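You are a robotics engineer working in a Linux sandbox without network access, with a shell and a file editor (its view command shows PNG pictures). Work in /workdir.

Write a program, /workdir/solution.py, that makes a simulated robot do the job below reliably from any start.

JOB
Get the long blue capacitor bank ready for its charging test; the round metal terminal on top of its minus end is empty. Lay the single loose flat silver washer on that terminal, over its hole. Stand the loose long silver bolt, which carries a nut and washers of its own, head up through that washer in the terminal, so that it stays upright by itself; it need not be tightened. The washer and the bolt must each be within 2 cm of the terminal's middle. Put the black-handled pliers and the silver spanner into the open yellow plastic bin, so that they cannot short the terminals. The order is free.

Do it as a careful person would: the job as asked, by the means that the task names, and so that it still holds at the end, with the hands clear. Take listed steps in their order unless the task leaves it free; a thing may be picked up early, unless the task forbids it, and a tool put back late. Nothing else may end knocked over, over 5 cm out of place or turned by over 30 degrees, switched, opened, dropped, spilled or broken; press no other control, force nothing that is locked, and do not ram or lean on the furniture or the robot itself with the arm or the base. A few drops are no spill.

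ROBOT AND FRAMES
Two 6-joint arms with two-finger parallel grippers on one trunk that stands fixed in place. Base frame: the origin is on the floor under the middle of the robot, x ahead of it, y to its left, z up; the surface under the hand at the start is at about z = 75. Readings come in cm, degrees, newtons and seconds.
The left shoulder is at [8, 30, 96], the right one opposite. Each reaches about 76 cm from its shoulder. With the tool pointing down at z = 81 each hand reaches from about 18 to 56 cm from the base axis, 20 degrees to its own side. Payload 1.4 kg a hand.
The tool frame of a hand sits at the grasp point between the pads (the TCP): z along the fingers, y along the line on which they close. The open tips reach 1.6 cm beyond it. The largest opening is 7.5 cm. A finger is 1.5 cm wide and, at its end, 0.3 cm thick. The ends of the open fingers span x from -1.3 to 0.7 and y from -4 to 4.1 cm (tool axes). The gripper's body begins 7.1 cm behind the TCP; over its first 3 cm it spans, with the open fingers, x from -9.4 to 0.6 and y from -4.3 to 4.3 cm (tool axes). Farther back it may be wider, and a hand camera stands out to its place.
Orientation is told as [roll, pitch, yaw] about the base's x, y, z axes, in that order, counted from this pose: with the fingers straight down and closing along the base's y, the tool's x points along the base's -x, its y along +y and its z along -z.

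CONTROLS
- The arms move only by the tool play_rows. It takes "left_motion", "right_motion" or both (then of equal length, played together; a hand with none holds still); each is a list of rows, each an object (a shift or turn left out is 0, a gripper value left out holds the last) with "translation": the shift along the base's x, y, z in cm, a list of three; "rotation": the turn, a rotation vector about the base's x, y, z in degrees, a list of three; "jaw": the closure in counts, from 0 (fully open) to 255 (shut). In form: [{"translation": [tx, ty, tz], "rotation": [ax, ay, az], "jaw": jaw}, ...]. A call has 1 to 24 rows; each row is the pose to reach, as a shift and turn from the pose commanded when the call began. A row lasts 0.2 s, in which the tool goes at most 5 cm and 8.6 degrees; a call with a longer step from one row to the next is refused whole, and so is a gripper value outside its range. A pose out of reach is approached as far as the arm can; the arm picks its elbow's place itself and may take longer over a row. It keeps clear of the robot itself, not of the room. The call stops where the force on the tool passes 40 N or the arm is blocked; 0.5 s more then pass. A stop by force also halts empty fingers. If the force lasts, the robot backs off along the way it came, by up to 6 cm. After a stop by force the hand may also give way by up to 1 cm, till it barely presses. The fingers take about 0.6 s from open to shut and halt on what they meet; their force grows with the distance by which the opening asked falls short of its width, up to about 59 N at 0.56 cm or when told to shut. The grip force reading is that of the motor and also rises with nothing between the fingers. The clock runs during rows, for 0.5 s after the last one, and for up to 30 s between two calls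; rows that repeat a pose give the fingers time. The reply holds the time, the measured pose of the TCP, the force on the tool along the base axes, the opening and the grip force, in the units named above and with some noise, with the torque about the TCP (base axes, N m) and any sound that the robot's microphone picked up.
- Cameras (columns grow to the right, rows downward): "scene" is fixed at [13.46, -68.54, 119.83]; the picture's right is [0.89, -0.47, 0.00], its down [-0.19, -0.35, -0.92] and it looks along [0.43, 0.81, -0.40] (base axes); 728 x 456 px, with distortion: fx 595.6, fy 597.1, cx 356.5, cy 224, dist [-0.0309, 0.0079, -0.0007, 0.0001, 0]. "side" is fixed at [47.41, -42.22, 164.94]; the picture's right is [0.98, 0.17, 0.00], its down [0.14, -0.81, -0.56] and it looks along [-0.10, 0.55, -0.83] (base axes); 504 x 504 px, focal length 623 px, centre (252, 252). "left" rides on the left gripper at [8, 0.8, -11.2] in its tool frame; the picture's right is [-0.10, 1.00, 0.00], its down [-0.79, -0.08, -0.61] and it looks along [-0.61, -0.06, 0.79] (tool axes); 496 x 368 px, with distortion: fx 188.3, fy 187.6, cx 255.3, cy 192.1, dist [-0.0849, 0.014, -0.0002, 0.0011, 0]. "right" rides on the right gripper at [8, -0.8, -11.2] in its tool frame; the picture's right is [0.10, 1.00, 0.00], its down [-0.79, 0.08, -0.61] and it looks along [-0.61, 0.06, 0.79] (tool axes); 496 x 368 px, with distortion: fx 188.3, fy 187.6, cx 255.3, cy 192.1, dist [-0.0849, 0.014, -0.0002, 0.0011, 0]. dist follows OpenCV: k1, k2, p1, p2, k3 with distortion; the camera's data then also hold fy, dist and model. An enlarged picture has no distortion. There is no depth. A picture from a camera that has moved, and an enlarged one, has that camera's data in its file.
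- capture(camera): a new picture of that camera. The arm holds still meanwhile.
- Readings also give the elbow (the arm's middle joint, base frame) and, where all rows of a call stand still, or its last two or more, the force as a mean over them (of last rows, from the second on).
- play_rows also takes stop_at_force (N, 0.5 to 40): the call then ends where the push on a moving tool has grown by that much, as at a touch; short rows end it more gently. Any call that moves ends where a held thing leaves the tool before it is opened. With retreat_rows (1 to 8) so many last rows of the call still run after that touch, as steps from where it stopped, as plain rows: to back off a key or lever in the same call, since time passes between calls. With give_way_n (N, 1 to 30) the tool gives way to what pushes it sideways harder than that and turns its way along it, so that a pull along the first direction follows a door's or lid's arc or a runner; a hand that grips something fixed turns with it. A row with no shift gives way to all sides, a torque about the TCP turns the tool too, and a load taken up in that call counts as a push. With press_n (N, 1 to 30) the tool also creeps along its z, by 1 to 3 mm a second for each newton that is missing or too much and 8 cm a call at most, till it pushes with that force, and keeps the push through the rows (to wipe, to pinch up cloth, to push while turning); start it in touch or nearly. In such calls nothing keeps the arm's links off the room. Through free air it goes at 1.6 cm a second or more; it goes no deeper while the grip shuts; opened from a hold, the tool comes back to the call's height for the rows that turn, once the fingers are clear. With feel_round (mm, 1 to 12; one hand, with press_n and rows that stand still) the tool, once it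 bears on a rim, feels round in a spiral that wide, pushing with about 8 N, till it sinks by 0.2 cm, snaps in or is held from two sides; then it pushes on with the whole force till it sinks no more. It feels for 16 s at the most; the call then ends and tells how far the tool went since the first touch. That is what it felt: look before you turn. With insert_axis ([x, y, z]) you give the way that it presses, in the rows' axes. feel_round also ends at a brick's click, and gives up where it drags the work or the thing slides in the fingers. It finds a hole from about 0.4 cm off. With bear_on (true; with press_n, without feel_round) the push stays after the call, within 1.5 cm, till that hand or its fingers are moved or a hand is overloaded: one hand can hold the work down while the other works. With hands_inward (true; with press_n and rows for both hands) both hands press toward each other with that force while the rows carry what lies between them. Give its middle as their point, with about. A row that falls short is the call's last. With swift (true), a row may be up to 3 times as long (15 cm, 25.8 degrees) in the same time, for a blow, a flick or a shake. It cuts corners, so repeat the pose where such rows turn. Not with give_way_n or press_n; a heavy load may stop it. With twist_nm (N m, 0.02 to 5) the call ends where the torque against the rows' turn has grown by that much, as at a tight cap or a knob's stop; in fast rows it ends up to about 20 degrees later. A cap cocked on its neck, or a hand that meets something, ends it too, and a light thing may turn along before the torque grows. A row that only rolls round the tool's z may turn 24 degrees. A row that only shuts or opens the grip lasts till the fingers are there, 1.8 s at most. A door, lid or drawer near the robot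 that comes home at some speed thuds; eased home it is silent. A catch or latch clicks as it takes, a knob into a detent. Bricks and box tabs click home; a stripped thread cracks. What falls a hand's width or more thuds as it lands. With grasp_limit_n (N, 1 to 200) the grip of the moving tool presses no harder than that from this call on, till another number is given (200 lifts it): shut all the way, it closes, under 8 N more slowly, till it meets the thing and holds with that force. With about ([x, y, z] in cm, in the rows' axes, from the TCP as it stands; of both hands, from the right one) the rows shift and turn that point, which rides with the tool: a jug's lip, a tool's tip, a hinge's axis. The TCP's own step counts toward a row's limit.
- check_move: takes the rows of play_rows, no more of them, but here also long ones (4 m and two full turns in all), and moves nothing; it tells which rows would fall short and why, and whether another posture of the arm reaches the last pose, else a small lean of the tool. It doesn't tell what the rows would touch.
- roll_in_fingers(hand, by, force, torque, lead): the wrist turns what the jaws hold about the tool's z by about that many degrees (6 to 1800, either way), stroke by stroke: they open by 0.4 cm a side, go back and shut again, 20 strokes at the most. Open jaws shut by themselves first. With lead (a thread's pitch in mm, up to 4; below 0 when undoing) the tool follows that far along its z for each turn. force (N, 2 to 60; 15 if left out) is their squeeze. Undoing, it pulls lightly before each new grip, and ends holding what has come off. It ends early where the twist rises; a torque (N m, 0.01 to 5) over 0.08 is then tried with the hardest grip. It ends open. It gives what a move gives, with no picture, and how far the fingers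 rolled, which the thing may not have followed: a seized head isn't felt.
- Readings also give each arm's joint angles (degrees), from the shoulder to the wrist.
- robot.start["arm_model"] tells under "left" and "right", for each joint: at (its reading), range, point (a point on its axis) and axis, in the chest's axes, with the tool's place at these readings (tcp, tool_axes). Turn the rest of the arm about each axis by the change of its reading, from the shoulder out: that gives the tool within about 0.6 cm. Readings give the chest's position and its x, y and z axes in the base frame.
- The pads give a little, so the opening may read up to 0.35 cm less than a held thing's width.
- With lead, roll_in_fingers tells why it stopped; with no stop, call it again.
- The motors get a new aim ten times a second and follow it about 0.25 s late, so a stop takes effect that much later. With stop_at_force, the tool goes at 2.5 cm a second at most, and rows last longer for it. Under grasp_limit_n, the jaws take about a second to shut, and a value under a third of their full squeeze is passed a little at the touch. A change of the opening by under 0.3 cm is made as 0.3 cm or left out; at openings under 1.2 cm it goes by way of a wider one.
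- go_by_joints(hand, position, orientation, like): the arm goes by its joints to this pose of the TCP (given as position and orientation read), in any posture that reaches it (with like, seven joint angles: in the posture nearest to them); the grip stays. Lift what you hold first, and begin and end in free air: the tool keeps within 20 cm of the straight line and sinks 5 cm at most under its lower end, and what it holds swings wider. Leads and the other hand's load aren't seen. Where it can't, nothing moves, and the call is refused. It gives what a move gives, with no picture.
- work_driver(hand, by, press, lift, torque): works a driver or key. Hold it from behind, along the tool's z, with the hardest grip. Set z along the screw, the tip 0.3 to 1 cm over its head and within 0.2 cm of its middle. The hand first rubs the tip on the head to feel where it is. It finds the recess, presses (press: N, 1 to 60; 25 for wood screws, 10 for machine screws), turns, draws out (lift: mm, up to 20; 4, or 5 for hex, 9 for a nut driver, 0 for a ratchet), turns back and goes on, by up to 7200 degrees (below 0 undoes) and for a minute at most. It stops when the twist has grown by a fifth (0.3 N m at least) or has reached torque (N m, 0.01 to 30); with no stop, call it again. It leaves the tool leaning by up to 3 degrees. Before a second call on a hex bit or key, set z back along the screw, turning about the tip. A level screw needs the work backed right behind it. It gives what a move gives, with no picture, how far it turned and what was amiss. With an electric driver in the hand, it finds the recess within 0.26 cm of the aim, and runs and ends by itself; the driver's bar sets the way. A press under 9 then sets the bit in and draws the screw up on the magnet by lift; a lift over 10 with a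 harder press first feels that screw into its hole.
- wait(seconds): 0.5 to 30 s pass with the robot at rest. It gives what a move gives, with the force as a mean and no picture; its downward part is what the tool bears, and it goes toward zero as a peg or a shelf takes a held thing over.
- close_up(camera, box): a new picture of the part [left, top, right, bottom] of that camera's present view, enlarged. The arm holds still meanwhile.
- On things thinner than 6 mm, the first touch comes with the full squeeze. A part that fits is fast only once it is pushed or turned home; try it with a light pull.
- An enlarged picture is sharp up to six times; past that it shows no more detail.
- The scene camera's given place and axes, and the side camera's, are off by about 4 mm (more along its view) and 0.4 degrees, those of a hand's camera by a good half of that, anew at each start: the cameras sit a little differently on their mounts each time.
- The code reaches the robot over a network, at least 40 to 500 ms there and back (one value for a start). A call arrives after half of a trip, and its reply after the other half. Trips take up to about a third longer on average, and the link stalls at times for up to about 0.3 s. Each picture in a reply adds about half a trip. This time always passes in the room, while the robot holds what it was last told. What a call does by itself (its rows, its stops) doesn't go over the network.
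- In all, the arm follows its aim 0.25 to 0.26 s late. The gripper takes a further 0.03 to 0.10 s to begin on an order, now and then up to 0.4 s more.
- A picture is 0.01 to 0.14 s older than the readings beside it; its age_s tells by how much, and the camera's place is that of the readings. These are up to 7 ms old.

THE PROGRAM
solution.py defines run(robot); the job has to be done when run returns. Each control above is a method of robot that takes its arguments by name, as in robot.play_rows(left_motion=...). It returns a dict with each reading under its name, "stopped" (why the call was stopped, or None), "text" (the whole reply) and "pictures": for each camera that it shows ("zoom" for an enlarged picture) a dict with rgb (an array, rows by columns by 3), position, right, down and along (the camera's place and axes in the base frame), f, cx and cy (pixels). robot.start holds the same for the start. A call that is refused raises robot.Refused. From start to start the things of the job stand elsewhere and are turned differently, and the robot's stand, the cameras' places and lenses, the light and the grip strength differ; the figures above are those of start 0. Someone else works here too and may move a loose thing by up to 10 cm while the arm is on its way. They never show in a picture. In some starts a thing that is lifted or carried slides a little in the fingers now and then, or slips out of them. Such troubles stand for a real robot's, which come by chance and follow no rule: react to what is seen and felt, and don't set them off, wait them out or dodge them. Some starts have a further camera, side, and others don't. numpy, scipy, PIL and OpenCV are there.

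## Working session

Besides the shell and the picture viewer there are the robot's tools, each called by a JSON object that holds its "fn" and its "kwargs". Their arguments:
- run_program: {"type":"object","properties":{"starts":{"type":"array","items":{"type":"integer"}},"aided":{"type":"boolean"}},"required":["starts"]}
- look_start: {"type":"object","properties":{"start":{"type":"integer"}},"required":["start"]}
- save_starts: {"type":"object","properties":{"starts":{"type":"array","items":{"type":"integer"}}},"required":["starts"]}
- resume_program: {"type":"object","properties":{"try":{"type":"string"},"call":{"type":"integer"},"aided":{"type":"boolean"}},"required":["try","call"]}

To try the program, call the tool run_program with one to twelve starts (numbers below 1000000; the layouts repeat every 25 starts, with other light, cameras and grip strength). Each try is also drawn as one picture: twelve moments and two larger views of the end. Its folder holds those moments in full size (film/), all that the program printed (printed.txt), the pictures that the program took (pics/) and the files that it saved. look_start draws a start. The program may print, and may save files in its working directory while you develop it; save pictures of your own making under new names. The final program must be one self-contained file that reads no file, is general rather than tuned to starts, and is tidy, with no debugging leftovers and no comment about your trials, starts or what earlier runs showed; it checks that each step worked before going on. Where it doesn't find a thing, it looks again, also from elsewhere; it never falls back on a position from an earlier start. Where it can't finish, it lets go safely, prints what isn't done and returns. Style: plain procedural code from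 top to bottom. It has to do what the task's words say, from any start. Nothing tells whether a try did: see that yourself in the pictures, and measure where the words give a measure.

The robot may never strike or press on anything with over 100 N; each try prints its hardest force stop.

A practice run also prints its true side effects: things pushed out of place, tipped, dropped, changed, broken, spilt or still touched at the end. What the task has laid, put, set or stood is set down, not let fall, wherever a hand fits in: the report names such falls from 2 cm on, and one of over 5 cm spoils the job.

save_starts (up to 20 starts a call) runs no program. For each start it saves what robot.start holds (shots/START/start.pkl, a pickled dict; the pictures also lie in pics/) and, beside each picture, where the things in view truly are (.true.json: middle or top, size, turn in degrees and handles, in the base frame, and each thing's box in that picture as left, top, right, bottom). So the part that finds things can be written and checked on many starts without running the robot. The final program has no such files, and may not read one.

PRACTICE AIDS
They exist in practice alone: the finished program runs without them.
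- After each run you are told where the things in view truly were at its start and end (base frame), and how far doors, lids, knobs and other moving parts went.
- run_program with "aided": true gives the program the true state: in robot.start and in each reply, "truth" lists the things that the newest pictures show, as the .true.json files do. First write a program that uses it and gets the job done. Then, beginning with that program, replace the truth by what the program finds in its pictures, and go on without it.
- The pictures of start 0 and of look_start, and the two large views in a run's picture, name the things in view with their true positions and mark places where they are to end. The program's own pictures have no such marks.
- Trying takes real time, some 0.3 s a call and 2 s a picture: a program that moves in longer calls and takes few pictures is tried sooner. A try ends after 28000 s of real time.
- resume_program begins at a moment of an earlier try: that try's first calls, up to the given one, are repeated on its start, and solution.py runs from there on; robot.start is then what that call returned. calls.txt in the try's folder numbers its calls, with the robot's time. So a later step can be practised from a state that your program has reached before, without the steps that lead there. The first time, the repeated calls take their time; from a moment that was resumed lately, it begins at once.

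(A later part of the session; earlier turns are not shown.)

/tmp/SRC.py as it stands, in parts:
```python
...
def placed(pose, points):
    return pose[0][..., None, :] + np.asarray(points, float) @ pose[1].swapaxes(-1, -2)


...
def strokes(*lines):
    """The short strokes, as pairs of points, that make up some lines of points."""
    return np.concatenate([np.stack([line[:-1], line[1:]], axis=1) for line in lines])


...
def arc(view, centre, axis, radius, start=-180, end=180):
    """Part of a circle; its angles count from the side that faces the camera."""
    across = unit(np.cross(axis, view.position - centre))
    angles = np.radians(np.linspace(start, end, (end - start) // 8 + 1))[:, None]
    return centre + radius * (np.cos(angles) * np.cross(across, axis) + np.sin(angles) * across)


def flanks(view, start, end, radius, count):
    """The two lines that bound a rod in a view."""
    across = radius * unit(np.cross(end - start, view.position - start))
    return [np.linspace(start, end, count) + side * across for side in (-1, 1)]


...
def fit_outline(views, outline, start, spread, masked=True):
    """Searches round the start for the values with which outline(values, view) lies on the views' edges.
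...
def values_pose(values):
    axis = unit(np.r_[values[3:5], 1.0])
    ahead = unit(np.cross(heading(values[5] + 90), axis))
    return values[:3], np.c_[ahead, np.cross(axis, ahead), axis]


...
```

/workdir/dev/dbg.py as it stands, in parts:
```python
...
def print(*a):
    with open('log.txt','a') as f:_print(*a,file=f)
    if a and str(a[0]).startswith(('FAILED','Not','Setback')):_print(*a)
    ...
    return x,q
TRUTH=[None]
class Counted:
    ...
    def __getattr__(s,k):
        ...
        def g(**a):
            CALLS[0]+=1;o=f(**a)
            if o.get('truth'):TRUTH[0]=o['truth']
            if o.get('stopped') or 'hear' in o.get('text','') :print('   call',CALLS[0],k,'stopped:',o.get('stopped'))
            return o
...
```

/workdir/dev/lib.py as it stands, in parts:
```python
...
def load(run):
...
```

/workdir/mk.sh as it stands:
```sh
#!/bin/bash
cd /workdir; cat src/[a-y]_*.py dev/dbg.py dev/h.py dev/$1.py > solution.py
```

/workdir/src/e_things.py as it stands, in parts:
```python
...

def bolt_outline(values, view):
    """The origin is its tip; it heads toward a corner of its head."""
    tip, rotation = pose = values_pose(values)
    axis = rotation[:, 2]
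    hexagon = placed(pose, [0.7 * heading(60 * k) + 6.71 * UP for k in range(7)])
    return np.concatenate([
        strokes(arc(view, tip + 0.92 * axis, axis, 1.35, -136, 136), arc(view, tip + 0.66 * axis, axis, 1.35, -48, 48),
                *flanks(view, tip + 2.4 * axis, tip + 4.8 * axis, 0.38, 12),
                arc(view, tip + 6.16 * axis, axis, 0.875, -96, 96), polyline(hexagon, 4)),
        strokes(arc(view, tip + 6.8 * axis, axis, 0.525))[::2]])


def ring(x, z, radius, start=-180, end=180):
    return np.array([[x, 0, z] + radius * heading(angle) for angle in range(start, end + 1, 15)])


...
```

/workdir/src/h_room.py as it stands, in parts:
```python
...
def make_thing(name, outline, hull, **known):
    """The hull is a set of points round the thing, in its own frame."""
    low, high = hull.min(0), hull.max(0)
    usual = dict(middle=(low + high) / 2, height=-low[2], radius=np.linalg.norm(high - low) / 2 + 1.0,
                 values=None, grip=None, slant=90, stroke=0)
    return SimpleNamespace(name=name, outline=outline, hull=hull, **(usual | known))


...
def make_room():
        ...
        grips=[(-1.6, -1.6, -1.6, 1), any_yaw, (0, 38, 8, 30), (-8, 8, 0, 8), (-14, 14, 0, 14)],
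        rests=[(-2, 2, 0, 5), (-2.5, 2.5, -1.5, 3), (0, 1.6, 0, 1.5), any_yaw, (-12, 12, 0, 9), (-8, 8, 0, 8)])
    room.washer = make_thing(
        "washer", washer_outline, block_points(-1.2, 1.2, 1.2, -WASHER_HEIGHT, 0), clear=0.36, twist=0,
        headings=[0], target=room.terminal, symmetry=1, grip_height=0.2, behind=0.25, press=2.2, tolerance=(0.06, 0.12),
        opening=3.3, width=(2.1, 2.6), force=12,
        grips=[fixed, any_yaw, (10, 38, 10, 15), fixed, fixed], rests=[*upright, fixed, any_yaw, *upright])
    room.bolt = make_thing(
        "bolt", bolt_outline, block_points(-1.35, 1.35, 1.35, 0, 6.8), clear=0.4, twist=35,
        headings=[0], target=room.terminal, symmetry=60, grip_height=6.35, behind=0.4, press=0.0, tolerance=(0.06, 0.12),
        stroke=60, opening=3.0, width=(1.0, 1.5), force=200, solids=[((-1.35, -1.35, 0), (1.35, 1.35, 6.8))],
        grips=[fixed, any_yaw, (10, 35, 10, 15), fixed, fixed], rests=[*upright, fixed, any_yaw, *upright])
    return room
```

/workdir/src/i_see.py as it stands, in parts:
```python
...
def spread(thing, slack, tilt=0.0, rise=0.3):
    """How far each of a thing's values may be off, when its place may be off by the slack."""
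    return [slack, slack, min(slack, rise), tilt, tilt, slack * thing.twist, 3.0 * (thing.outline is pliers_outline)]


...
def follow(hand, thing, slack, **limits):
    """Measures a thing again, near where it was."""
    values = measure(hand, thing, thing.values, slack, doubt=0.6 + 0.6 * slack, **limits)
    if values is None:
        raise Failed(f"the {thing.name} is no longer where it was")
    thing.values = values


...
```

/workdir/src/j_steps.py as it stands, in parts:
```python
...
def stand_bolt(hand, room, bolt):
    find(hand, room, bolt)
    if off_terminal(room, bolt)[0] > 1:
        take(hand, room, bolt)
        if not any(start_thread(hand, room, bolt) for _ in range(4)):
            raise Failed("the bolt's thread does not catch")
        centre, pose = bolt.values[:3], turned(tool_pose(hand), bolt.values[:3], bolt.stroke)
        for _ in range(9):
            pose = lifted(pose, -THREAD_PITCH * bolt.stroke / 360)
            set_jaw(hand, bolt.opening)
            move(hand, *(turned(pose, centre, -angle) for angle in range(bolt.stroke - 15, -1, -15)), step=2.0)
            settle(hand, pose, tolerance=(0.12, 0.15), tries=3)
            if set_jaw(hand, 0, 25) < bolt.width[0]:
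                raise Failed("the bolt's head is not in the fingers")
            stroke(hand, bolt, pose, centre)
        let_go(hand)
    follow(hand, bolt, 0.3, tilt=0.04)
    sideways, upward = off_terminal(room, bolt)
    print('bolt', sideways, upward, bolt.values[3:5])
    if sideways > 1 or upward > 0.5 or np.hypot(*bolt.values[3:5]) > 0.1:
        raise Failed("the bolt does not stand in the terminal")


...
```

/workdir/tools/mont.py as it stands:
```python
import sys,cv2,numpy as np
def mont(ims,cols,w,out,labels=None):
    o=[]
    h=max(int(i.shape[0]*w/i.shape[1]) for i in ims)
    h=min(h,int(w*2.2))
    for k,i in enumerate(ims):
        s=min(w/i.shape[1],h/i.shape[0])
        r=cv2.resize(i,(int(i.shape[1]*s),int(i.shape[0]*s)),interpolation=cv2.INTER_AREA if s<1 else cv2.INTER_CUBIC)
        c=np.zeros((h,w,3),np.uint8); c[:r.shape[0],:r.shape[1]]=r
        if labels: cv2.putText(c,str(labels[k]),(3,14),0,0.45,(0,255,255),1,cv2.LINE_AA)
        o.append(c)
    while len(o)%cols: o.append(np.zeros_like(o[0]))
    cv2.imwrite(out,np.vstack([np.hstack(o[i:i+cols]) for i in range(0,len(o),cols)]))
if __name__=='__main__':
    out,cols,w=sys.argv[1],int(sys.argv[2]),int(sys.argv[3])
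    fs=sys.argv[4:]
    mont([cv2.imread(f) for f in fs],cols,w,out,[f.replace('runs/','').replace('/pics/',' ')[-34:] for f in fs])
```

View /workdir/pics/m.png

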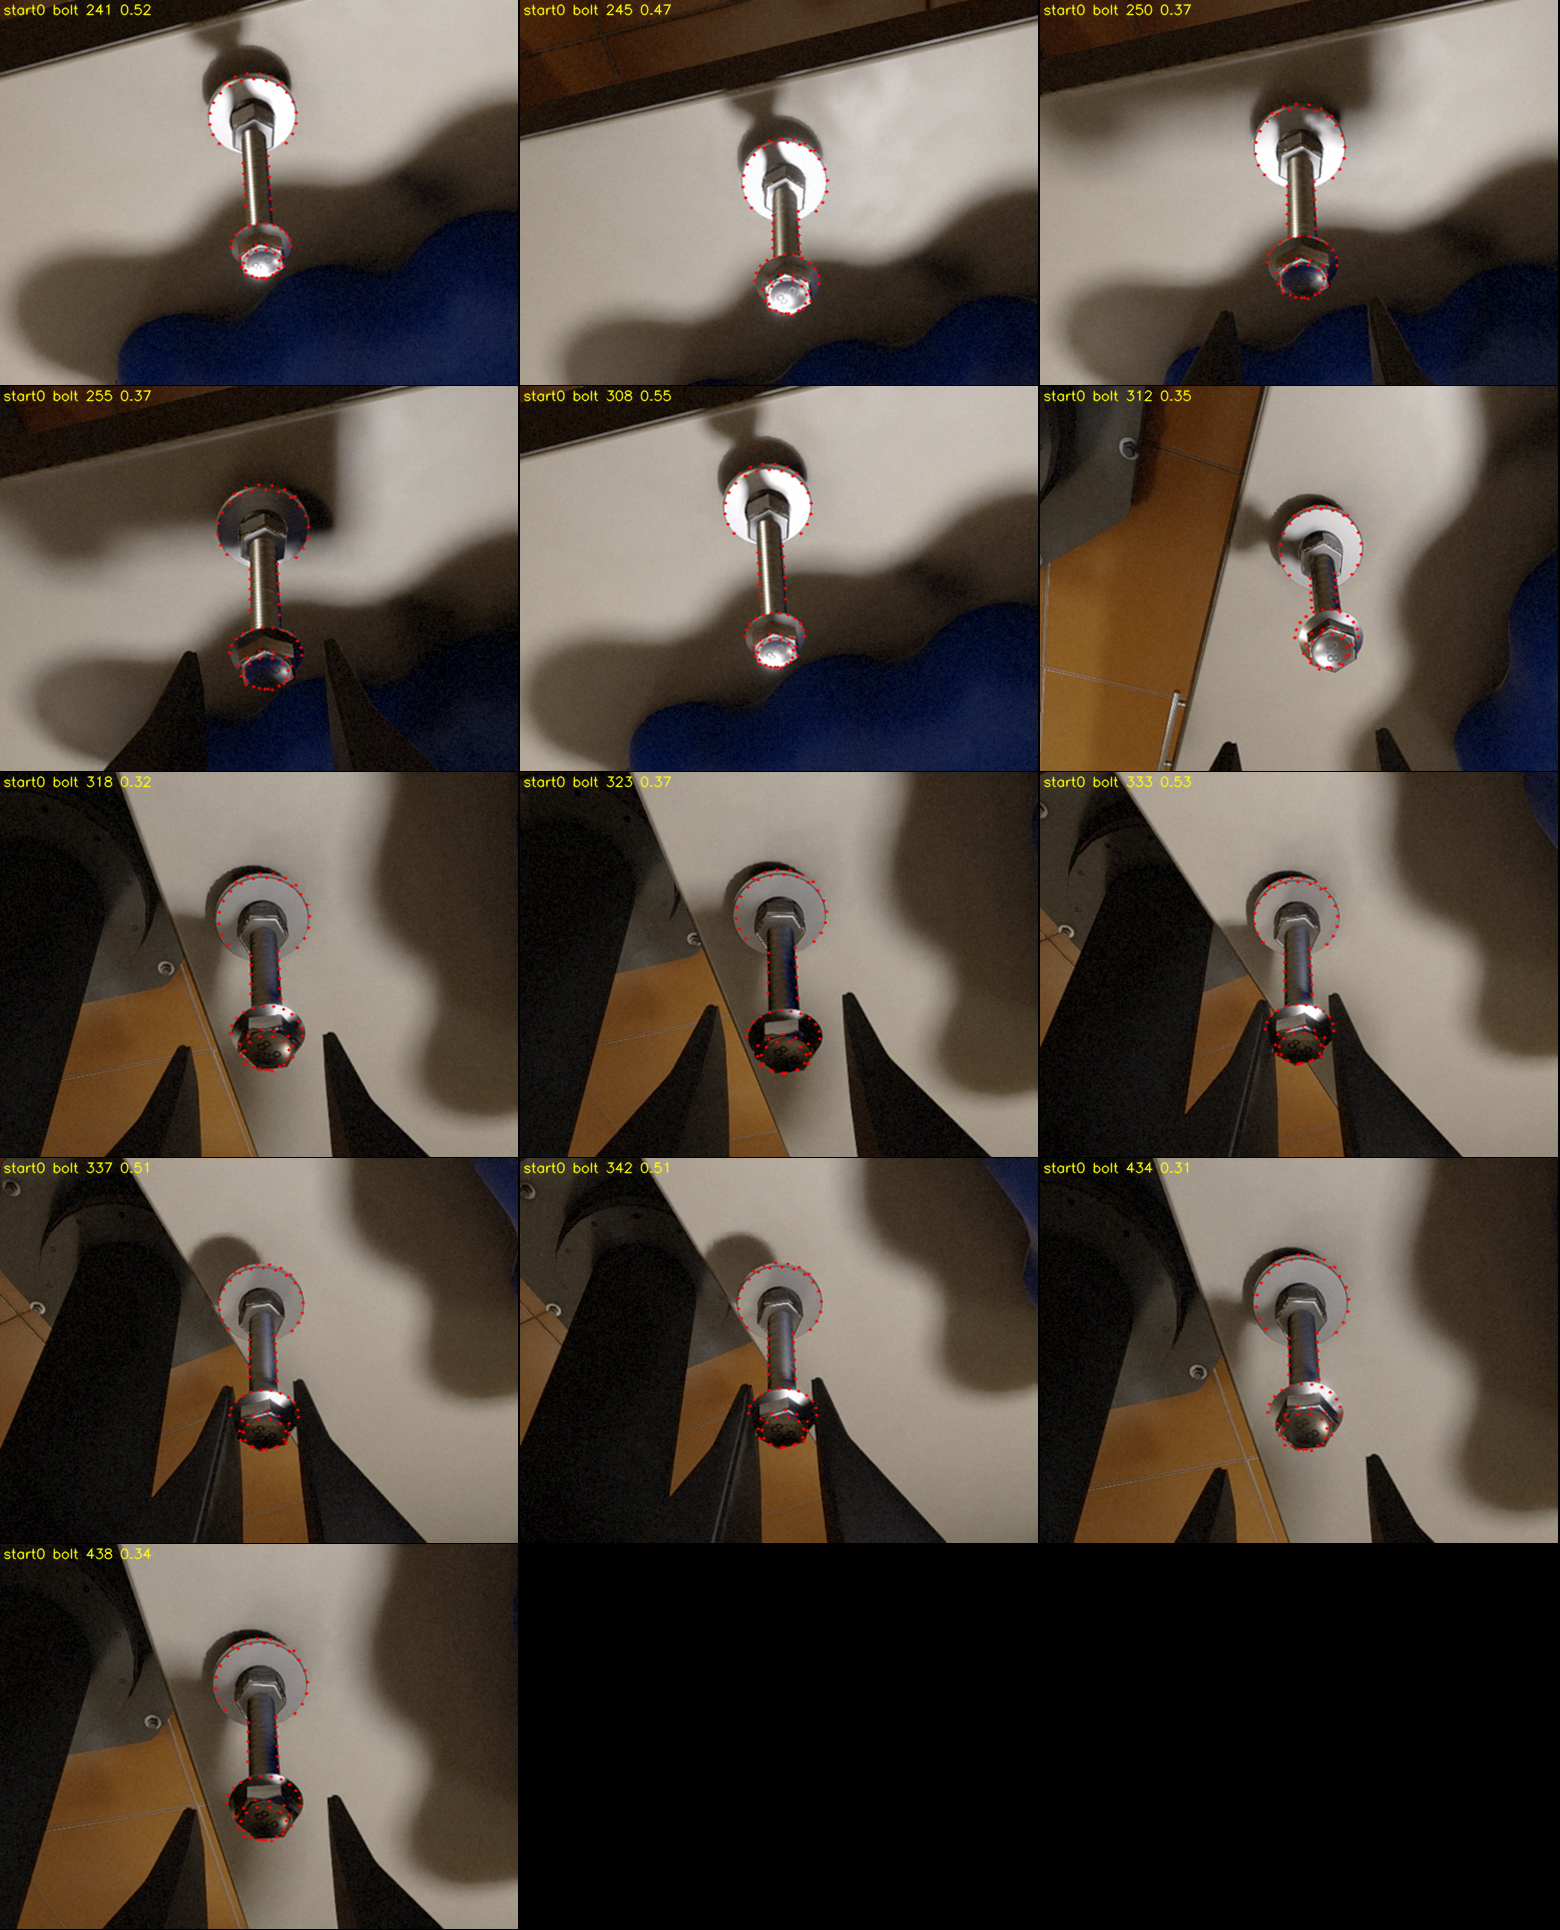

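```bash
cd /workdir && cat dev/refine.py && cat > dev/bolt2.py <<'E'
exec(open('/workdir/dev/lib.py').read())
def A(values, view):
    tip, rotation = pose = values_pose(values); axis = rotation[:, 2]
    return np.concatenate([
        strokes(arc(view, tip + 0.92 * axis, axis, 1.35, -136, 136), arc(view, tip + 0.66 * axis, axis, 1.35, -48, 48),
                *flanks(view, tip + 2.4 * axis, tip + 4.8 * axis, 0.38, 12),
                arc(view, tip + 6.16 * axis, axis, 0.875, -96, 96)),
        strokes(arc(view, tip + 6.8 * axis, axis, 0.525))[::2]])
def B(values, view):
    tip, rotation = pose = values_pose(values); axis = rotation[:, 2]
    return strokes(arc(view, tip + 0.92 * axis, axis, 1.35, -136, 136), arc(view, tip + 0.66 * axis, axis, 1.35, -48, 48),
                *flanks(view, tip + 2.4 * axis, tip + 4.8 * axis, 0.38, 12),
                arc(view, tip + 6.16 * axis, axis, 0.875, -96, 96), arc(view, tip + 6.7 * axis, axis, 0.66,120,240))
for run in ['027_start0','026_start2','026_start0']:
    d=load(run);vs=[v for v in d['views'] if v.tag=='bolt' and v.fits and v.fits[-1][2]>0.29][:34 if run[2]=='7' else 9]
    for v in vs[::1 if run[2]=='6' else 2]:
        x0=v.fits[-1][1].copy();row=[]
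        for o,tw in((bolt_outline,15),(A,0),(B,0)):
            x,q=fit_outline([v],o,x0,[.25,.25,.25,.03,.03,tw,0])
            row.append(f"{q:.2f} {x[:3]} {x[3:5]} h{placed(values_pose(x),[[0,0,6.2]])[0]}")
        print(run[4:],v.call,'%.2f'%v.fits[-1][2],' | '.join(row))
E
python3 dev/bolt2.py
```

```text
exec(open('/workdir/dev/lib.py').read())
from scipy.optimize import minimize
def refine(views,build,p0,sig,rounds=3,blurs=(1.5,1.0,0)):
    """build(p)->lines in the thing's frame"""
    p=np.array(p0,float);sig=np.array(sig,float)
    X=[v.fits[-1][1].copy() for v in views]
    F0=[edge_field(v.rgb)*(own_hand_mask(v)>0)[...,None] for v in views]
    for r in range(rounds+1):
        L=build(p);Q=[]
        for k,v in enumerate(views):
            X[k],q=fit_outline([v],lambda x,v:placed(values_pose(x),L.reshape(-1,3)).reshape(L.shape),X[k],[.15,.15,.15,.015,.015,1.]);Q.append(q)
        print(r,np.round(Q,2),np.mean(Q).round(3))
        if r==rounds:break
        b=blurs[r];F=[cv2.GaussianBlur(f,(0,0),b) if b else f for f in F0];P=[values_pose(x) for x in X]
        def score(p):
            L=build(p);s=0
            for v,f,po in zip(views,F,P):
                px,n=outline_pixels(v,placed(po,L.reshape(-1,3)).reshape(L.shape));s+=(sample(f,px[None])[0]*n).sum()/len(px)
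            return s/len(views)-0.0004*(((p-p0)/np.maximum(sig,1e-9))**2).sum()
        for sweep in range(2):
            for i in np.flatnonzero(sig):
                c=[p+np.eye(len(p))[i]*sig[i]*d for d in(-1,-.5,-.25,-.1,0,.1,.25,.5,1)];p=max(c,key=score)
    return p,X
if __name__=='__main__':
  D=[load(r) for r in('022_start0','022_start3','022_start1')]
  if sys.argv[1]=='spanner':
    V=[v for d in D for v in tagged(d,'spanner')[:8] if v.fits[-1][2]>.25]
    def build(p):
        xs=(-6.2,-4.5,0,3,4.7,6.0)
        return strokes(*mirrored(polyline([(x,y,p[6]+(p[7]-p[6])*(x+6.2)/12.2) for x,y in zip(xs,p[:6])],6)),ring(p[8],p[9],p[10]),ring(p[8],p[9],p[11]),ring(p[12],p[13],p[14],75,300)+[0,p[15],0],polyline(np.c_[p[16:26].reshape(5,2),[p[26]]*5],[5,3,3,5]))
    p,X=refine(V,build,[.66,.58,.6,.68,.72,.89,0,0,-7.55,.37,1.02,.72,7.42,.1,1.45,.18,8.3,1.12,6.98,.8,6.85,0,7.3,-.56,8.65,-.18,.1],[.06]*6+[0,.15,0,.15,.05,.05,.1,.15,.06,.1]+[.1]*11)
  else:
    V=[v for d in D for v in tagged(d,'pliers')[:8] if v.fits[-1][2]>.25]
    A=np.array([(4.9,0.46,0.3),(4.2,0.8,0.3),(3.2,1.12,0.3),(1.75,1.27,0.4),(0.6,1.18,0.4),(-0.7,1.12,0.3),(-1.8,1.13,0.3),(-2.85,1.52,0.2),(-3.7,1.86,0),(-5.7,2.57,0),(-7.7,3.08,0),(-9.2,3.2,0),(-10.7,3.14,0),(-11.4,2.85,0),(-11.4,2.2,0),(-10.7,1.9,0),(-9.2,1.95,0),(-7.7,1.9,0),(-5.7,1.46,0),(-3.7,.82,0),(-3.05,.7,.2),(-1.25,.32,.3)])
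    def build(p):
        B=p[:66].reshape(-1,3);return strokes(*mirrored(polyline(B[:5],4),polyline(B[5:],4)),ring(0,.5,p[66],90,270),ring(0,.5,p[67]))
    S=np.tile([0,.1,.15],(22,1));S[13:15,0]=.2;S[0,0]=.2
    p,X=refine(V,build,np.r_[A.ravel(),1.2,.5],np.r_[S.ravel(),.05,.05])
  print(np.round(p,2).tolist());print(np.array(X).round(2)[:8])
start0 241 0.52 0.59 [33.02 24.86 74.76] [0.03 0.  ] h[33.18 24.88 80.96] | 0.58 [33.02 24.86 74.78] [0.03 0.  ] h[33.17 24.88 80.97] | 0.62 [33.08 24.85 74.69] [0.02 0.  ] h[33.21 24.87 80.89]
start0 250 0.37 0.44 [33.73 24.79 75.04] [0.02 0.  ] h[33.86 24.8  81.24] | 0.47 [33.7  24.8  75.11] [0.02 0.  ] h[33.83 24.82 81.31] | 0.47 [33.7  24.8  75.11] [0.02 0.  ] h[33.84 24.81 81.31]
start0 277 0.52 0.58 [33.24 24.74 74.82] [0.02 0.  ] h[33.38 24.75 81.02] | 0.56 [33.21 24.74 74.87] [0.02 0.  ] h[33.35 24.76 81.07] | 0.60 [33.28 24.73 74.78] [0.02 0.  ] h[33.4  24.74 80.98]
start0 286 0.37 0.43 [33.85 24.79 75.08] [0.02 0.  ] h[33.96 24.79 81.28] | 0.46 [33.81 24.79 75.14] [0.02 0.  ] h[33.95 24.81 81.34] | 0.46 [33.83 24.78 75.12] [0.02 0.  ] h[33.96 24.8  81.31]
start0 308 0.55 0.61 [33.28 24.7  75.  ] [0.02 0.  ] h[33.39 24.73 81.2 ] | 0.58 [33.3  24.7  74.98] [0.02 0.01] h[33.41 24.73 81.18] | 0.62 [33.37 24.69 74.89] [0.02 0.  ] h[33.48 24.72 81.09]
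start0 318 0.32 0.51 [33.84 24.67 75.1 ] [0.03 0.01] h[34.02 24.73 81.3 ] | 0.55 [33.86 24.7  75.18] [0.03 0.01] h[34.03 24.78 81.38] | 0.57 [33.84 24.64 75.05] [0.03 0.01] h[34.01 24.69 81.25]
start0 333 0.53 0.54 [33.81 24.64 75.17] [0.02 0.02] h[33.94 24.76 81.36] | 0.56 [33.81 24.65 75.17] [0.02 0.02] h[33.95 24.75 81.37] | 0.60 [33.79 24.61 75.06] [0.02 0.01] h[33.92 24.68 81.26]
start0 342 0.51 0.50 [33.82 24.85 78.42] [0.01 0.03] h[33.89 25.01 84.62] | 0.51 [33.84 24.88 78.5 ] [0.01 0.03] h[33.91 25.06 84.7 ] | 0.53 [33.8  24.81 78.33] [0.01 0.02] h[33.87 24.95 84.53]
start0 358 0.34 0.55 [33.78 24.63 75.07] [0.03 0.01] h[33.94 24.66 81.27] | 0.58 [33.79 24.61 75.02] [0.02 0.01] h[33.94 24.64 81.22] | 0.59 [33.79 24.63 75.06] [0.02 0.  ] h[33.94 24.66 81.26]
start0 366 0.36 0.55 [33.92 24.73 75.08] [0.02 0.01] h[34.06 24.77 81.27] | 0.58 [33.91 24.74 75.1 ] [0.02 0.  ] h[34.06 24.77 81.3 ] | 0.61 [33.94 24.7  74.97] [ 0.03 -0.  ] h[34.1  24.68 81.17]
start0 378 0.54 0.54 [33.67 24.88 78.13] [ 0.01 -0.  ] h[33.75 24.86 84.33] | 0.57 [33.66 24.91 78.21] [ 0.01 -0.  ] h[33.72 24.91 84.41] | 0.59 [33.68 24.88 78.14] [ 0.01 -0.  ] h[33.74 24.86 84.34]
start0 393 0.49 0.56 [33.3  25.04 74.8 ] [ 0.02 -0.01] h[33.42 24.99 81.  ] | 0.53 [33.31 25.04 74.79] [ 0.02 -0.01] h[33.43 24.99 80.98] | 0.56 [33.33 25.03 74.76] [ 0.02 -0.01] h[33.45 24.99 80.96]
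start0 402 0.30 0.51 [33.85 24.57 75.17] [0.03 0.01] h[34.03 24.64 81.36] | 0.54 [33.86 24.6  75.25] [0.03 0.01] h[34.04 24.69 81.44] | 0.57 [33.84 24.54 75.08] [0.03 0.01] h[34.02 24.59 81.28]
start0 427 0.53 0.60 [33.36 24.67 74.93] [0.02 0.  ] h[33.48 24.69 81.12] | 0.58 [33.34 24.67 74.95] [0.02 0.01] h[33.45 24.7  81.15] | 0.62 [33.39 24.66 74.88] [0.02 0.  ] h[33.51 24.69 81.08]
start0 434 0.31 0.53 [33.87 24.66 75.19] [0.03 0.01] h[34.05 24.75 81.39] | 0.53 [33.88 24.69 75.26] [0.03 0.02] h[34.06 24.79 81.46] | 0.57 [33.86 24.63 75.08] [0.03 0.01] h[34.04 24.68 81.28]
start0 451 0.55 0.55 [33.93 24.66 75.2 ] [0.   0.02] h[33.95 24.77 81.4 ] | 0.57 [33.93 24.67 75.24] [0.   0.02] h[33.95 24.79 81.44] | 0.59 [33.92 24.62 75.13] [0.   0.01] h[33.94 24.7  81.33]
start0 460 0.54 0.54 [33.83 24.73 78.36] [0.   0.02] h[33.84 24.85 84.56] | 0.56 [33.83 24.77 78.46] [0.   0.02] h[33.85 24.9  84.66] | 0.57 [33.81 24.7  78.29] [0.01 0.01] h[33.84 24.78 84.49]
start2 238 0.55 0.60 [33.44 15.29 75.17] [0.01 0.01] h[33.49 15.34 81.37] | 0.58 [33.49 15.27 75.12] [0.01 0.01] h[33.53 15.32 81.31] | 0.62 [33.5  15.27 75.12] [0.   0.01] h[33.53 15.32 81.31]
start2 242 0.37 0.57 [33.8  15.12 75.05] [0.02 0.01] h[33.93 15.19 81.25] | 0.60 [33.82 15.11 75.  ] [0.02 0.01] h[33.95 15.16 81.2 ] | 0.60 [33.8  15.12 75.02] [0.02 0.01] h[33.93 15.19 81.22]
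start2 247 0.44 0.57 [33.84 15.04 75.07] [0.02 0.02] h[33.96 15.14 81.27] | 0.59 [33.84 15.09 75.17] [0.02 0.02] h[33.96 15.19 81.37] | 0.62 [33.84 15.01 75.01] [0.02 0.01] h[33.97 15.07 81.21]
start2 253 0.42 0.58 [33.86 15.07 75.01] [0.02 0.01] h[34.   15.11 81.21] | 0.62 [33.85 15.09 75.03] [0.02 0.01] h[34.   15.13 81.23] | 0.65 [33.87 15.05 74.96] [0.02 0.  ] h[34.02 15.06 81.16]
start2 267 0.59 0.59 [33.85 15.04 74.99] [0.02 0.  ] h[33.95 15.05 81.19] | 0.62 [33.83 15.06 75.04] [0.02 0.01] h[33.93 15.1  81.24] | 0.64 [33.88 14.98 74.84] [ 0.02 -0.01] h[34.02 14.93 81.04]
start2 271 0.56 0.56 [33.58 15.08 77.72] [0.03 0.01] h[33.74 15.12 83.92] | 0.59 [33.56 15.11 77.79] [0.02 0.01] h[33.72 15.17 83.99] | 0.61 [33.57 15.09 77.73] [0.03 0.01] h[33.75 15.13 83.92]
start2 275 0.61 0.61 [45.8   8.64 92.28] [ 0. -0.] h[45.82  8.63 98.47] | 0.62 [45.79  8.65 92.29] [ 0. -0.] h[45.81  8.63 98.49] | 0.62 [45.82  8.63 92.22] [ 0. -0.] h[45.84  8.61 98.42]
start2 288 0.58 0.59 [45.9   8.61 89.27] [-0.  0.] h[45.88  8.64 95.47] | 0.61 [45.87  8.61 89.32] [-0.    0.01] h[45.86  8.65 95.52] | 0.62 [45.91  8.6  89.25] [-0.  0.] h[45.91  8.62 95.45]
start2 294 0.44 0.44 [45.84  8.73 89.33] [0.02 0.01] h[45.98  8.77 95.53] | 0.44 [45.86  8.89 89.65] [0.02 0.03] h[45.97  9.07 95.84] | 0.43 [45.81  8.72 89.31] [0.03 0.01] h[46.01  8.75 95.5 ]
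start0 241 0.51 0.59 [33.01 24.82 74.77] [0.03 0.  ] h[33.18 24.84 80.97] | 0.58 [33.   24.83 74.8 ] [0.02 0.  ] h[33.15 24.85 81.  ] | 0.62 [33.05 24.82 74.73] [0.02 0.  ] h[33.2  24.84 80.93]
start0 245 0.48 0.61 [33.57 24.81 75.09] [0.03 0.01] h[33.74 24.84 81.29] | 0.59 [33.55 24.82 75.18] [0.02 0.01] h[33.7  24.86 81.38] | 0.62 [33.6  24.81 75.08] [0.02 0.01] h[33.74 24.84 81.28]
start0 249 0.39 0.46 [33.72 24.84 75.1 ] [0.02 0.  ] h[33.85 24.85 81.3 ] | 0.48 [33.7  24.84 75.14] [0.02 0.  ] h[33.83 24.86 81.34] | 0.49 [33.72 24.84 75.12] [0.02 0.  ] h[33.85 24.85 81.32]
start0 258 0.37 0.40 [33.82 24.88 75.12] [0.01 0.01] h[33.87 24.92 81.32] | 0.42 [33.81 24.88 75.13] [0.01 0.01] h[33.87 24.93 81.33] | 0.42 [33.8  24.88 75.14] [0.01 0.01] h[33.88 24.92 81.34]
start0 270 0.43 0.43 [33.86 24.86 74.99] [0.02 0.  ] h[33.97 24.87 81.19] | 0.46 [33.85 24.86 75.  ] [0.02 0.  ] h[33.98 24.87 81.2 ] | 0.46 [33.84 24.86 74.99] [0.02 0.  ] h[33.99 24.87 81.19]
```

```bash
cd /workdir && python3 - <<'E'
import re
def sub(f,a,b):
    s=open(f).read();assert s.count(a)==1,(f,a,s.count(a));open(f,'w').write(s.replace(a,b))
s=open('src/e_things.py').read()
i=s.index('def bolt_outline');j=s.index('def ring(')
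s=s[:i]+'''def bolt_outline(values, view):
    """The origin is its tip. The outline has its big washer, its shank, its flange and its head."""
    tip, axis = values[:3], values_pose(values)[1][:, 2]
    return strokes(arc(view, tip + 0.92 * axis, axis, 1.35, -136, 136), arc(view, tip + 0.66 * axis, axis, 1.35, -48, 48),
                   *flanks(view, tip + 2.4 * axis, tip + 4.8 * axis, 0.38, 12),
                   arc(view, tip + 6.16 * axis, axis, 0.875, -96, 96), arc(view, tip + 6.7 * axis, axis, 0.66, 120, 240))


'''+s[j:]
open('src/e_things.py','w').write(s)
sub('src/h_room.py','values=None, grip=None, slant=90, stroke=0)','values=None, grip=None, lean=0.0, slant=90, stroke=0)')
sub('src/h_room.py','''clear=0.4, twist=35,
        headings=[0], target=room.terminal, symmetry=60, grip_height=6.35, behind=0.4, press=0.0, tolerance=(0.06, 0.12),
        stroke=60, opening=3.0, width=(1.0, 1.5),''','''clear=0.38, twist=0, lean=0.03,
        headings=[0], target=room.terminal, symmetry=1, grip_height=5.1, behind=0.4, press=0.0, tolerance=(0.06, 0.12),
        stroke=60, opening=3.2, width=(1.3, 2.1),''')
sub('src/i_see.py','''    return [slack, slack, min(slack, rise), tilt, tilt,''','''    tilt = max(tilt, thing.lean)
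    return [slack, slack, min(slack, rise), tilt, tilt,''')
sub('src/j_steps.py','follow(hand, bolt, 0.3, tilt=0.04)','follow(hand, bolt, 0.3)')
s=open('dev/dbg.py').read()
s=s.replace("CALLS[0]+=1;o=f(**a)","CALLS[0]+=1\n            if CALLS[0]>CAP[0]:raise RuntimeError('call cap')\n            o=f(**a)").replace("TRUTH=[None]","TRUTH=[None];CAP=[850]")
open('dev/dbg.py','w').write(s)
E
./mk.sh g1 && python3 -c "import ast;ast.parse(open('solution.py').read())"
```

```text
(no output)
```

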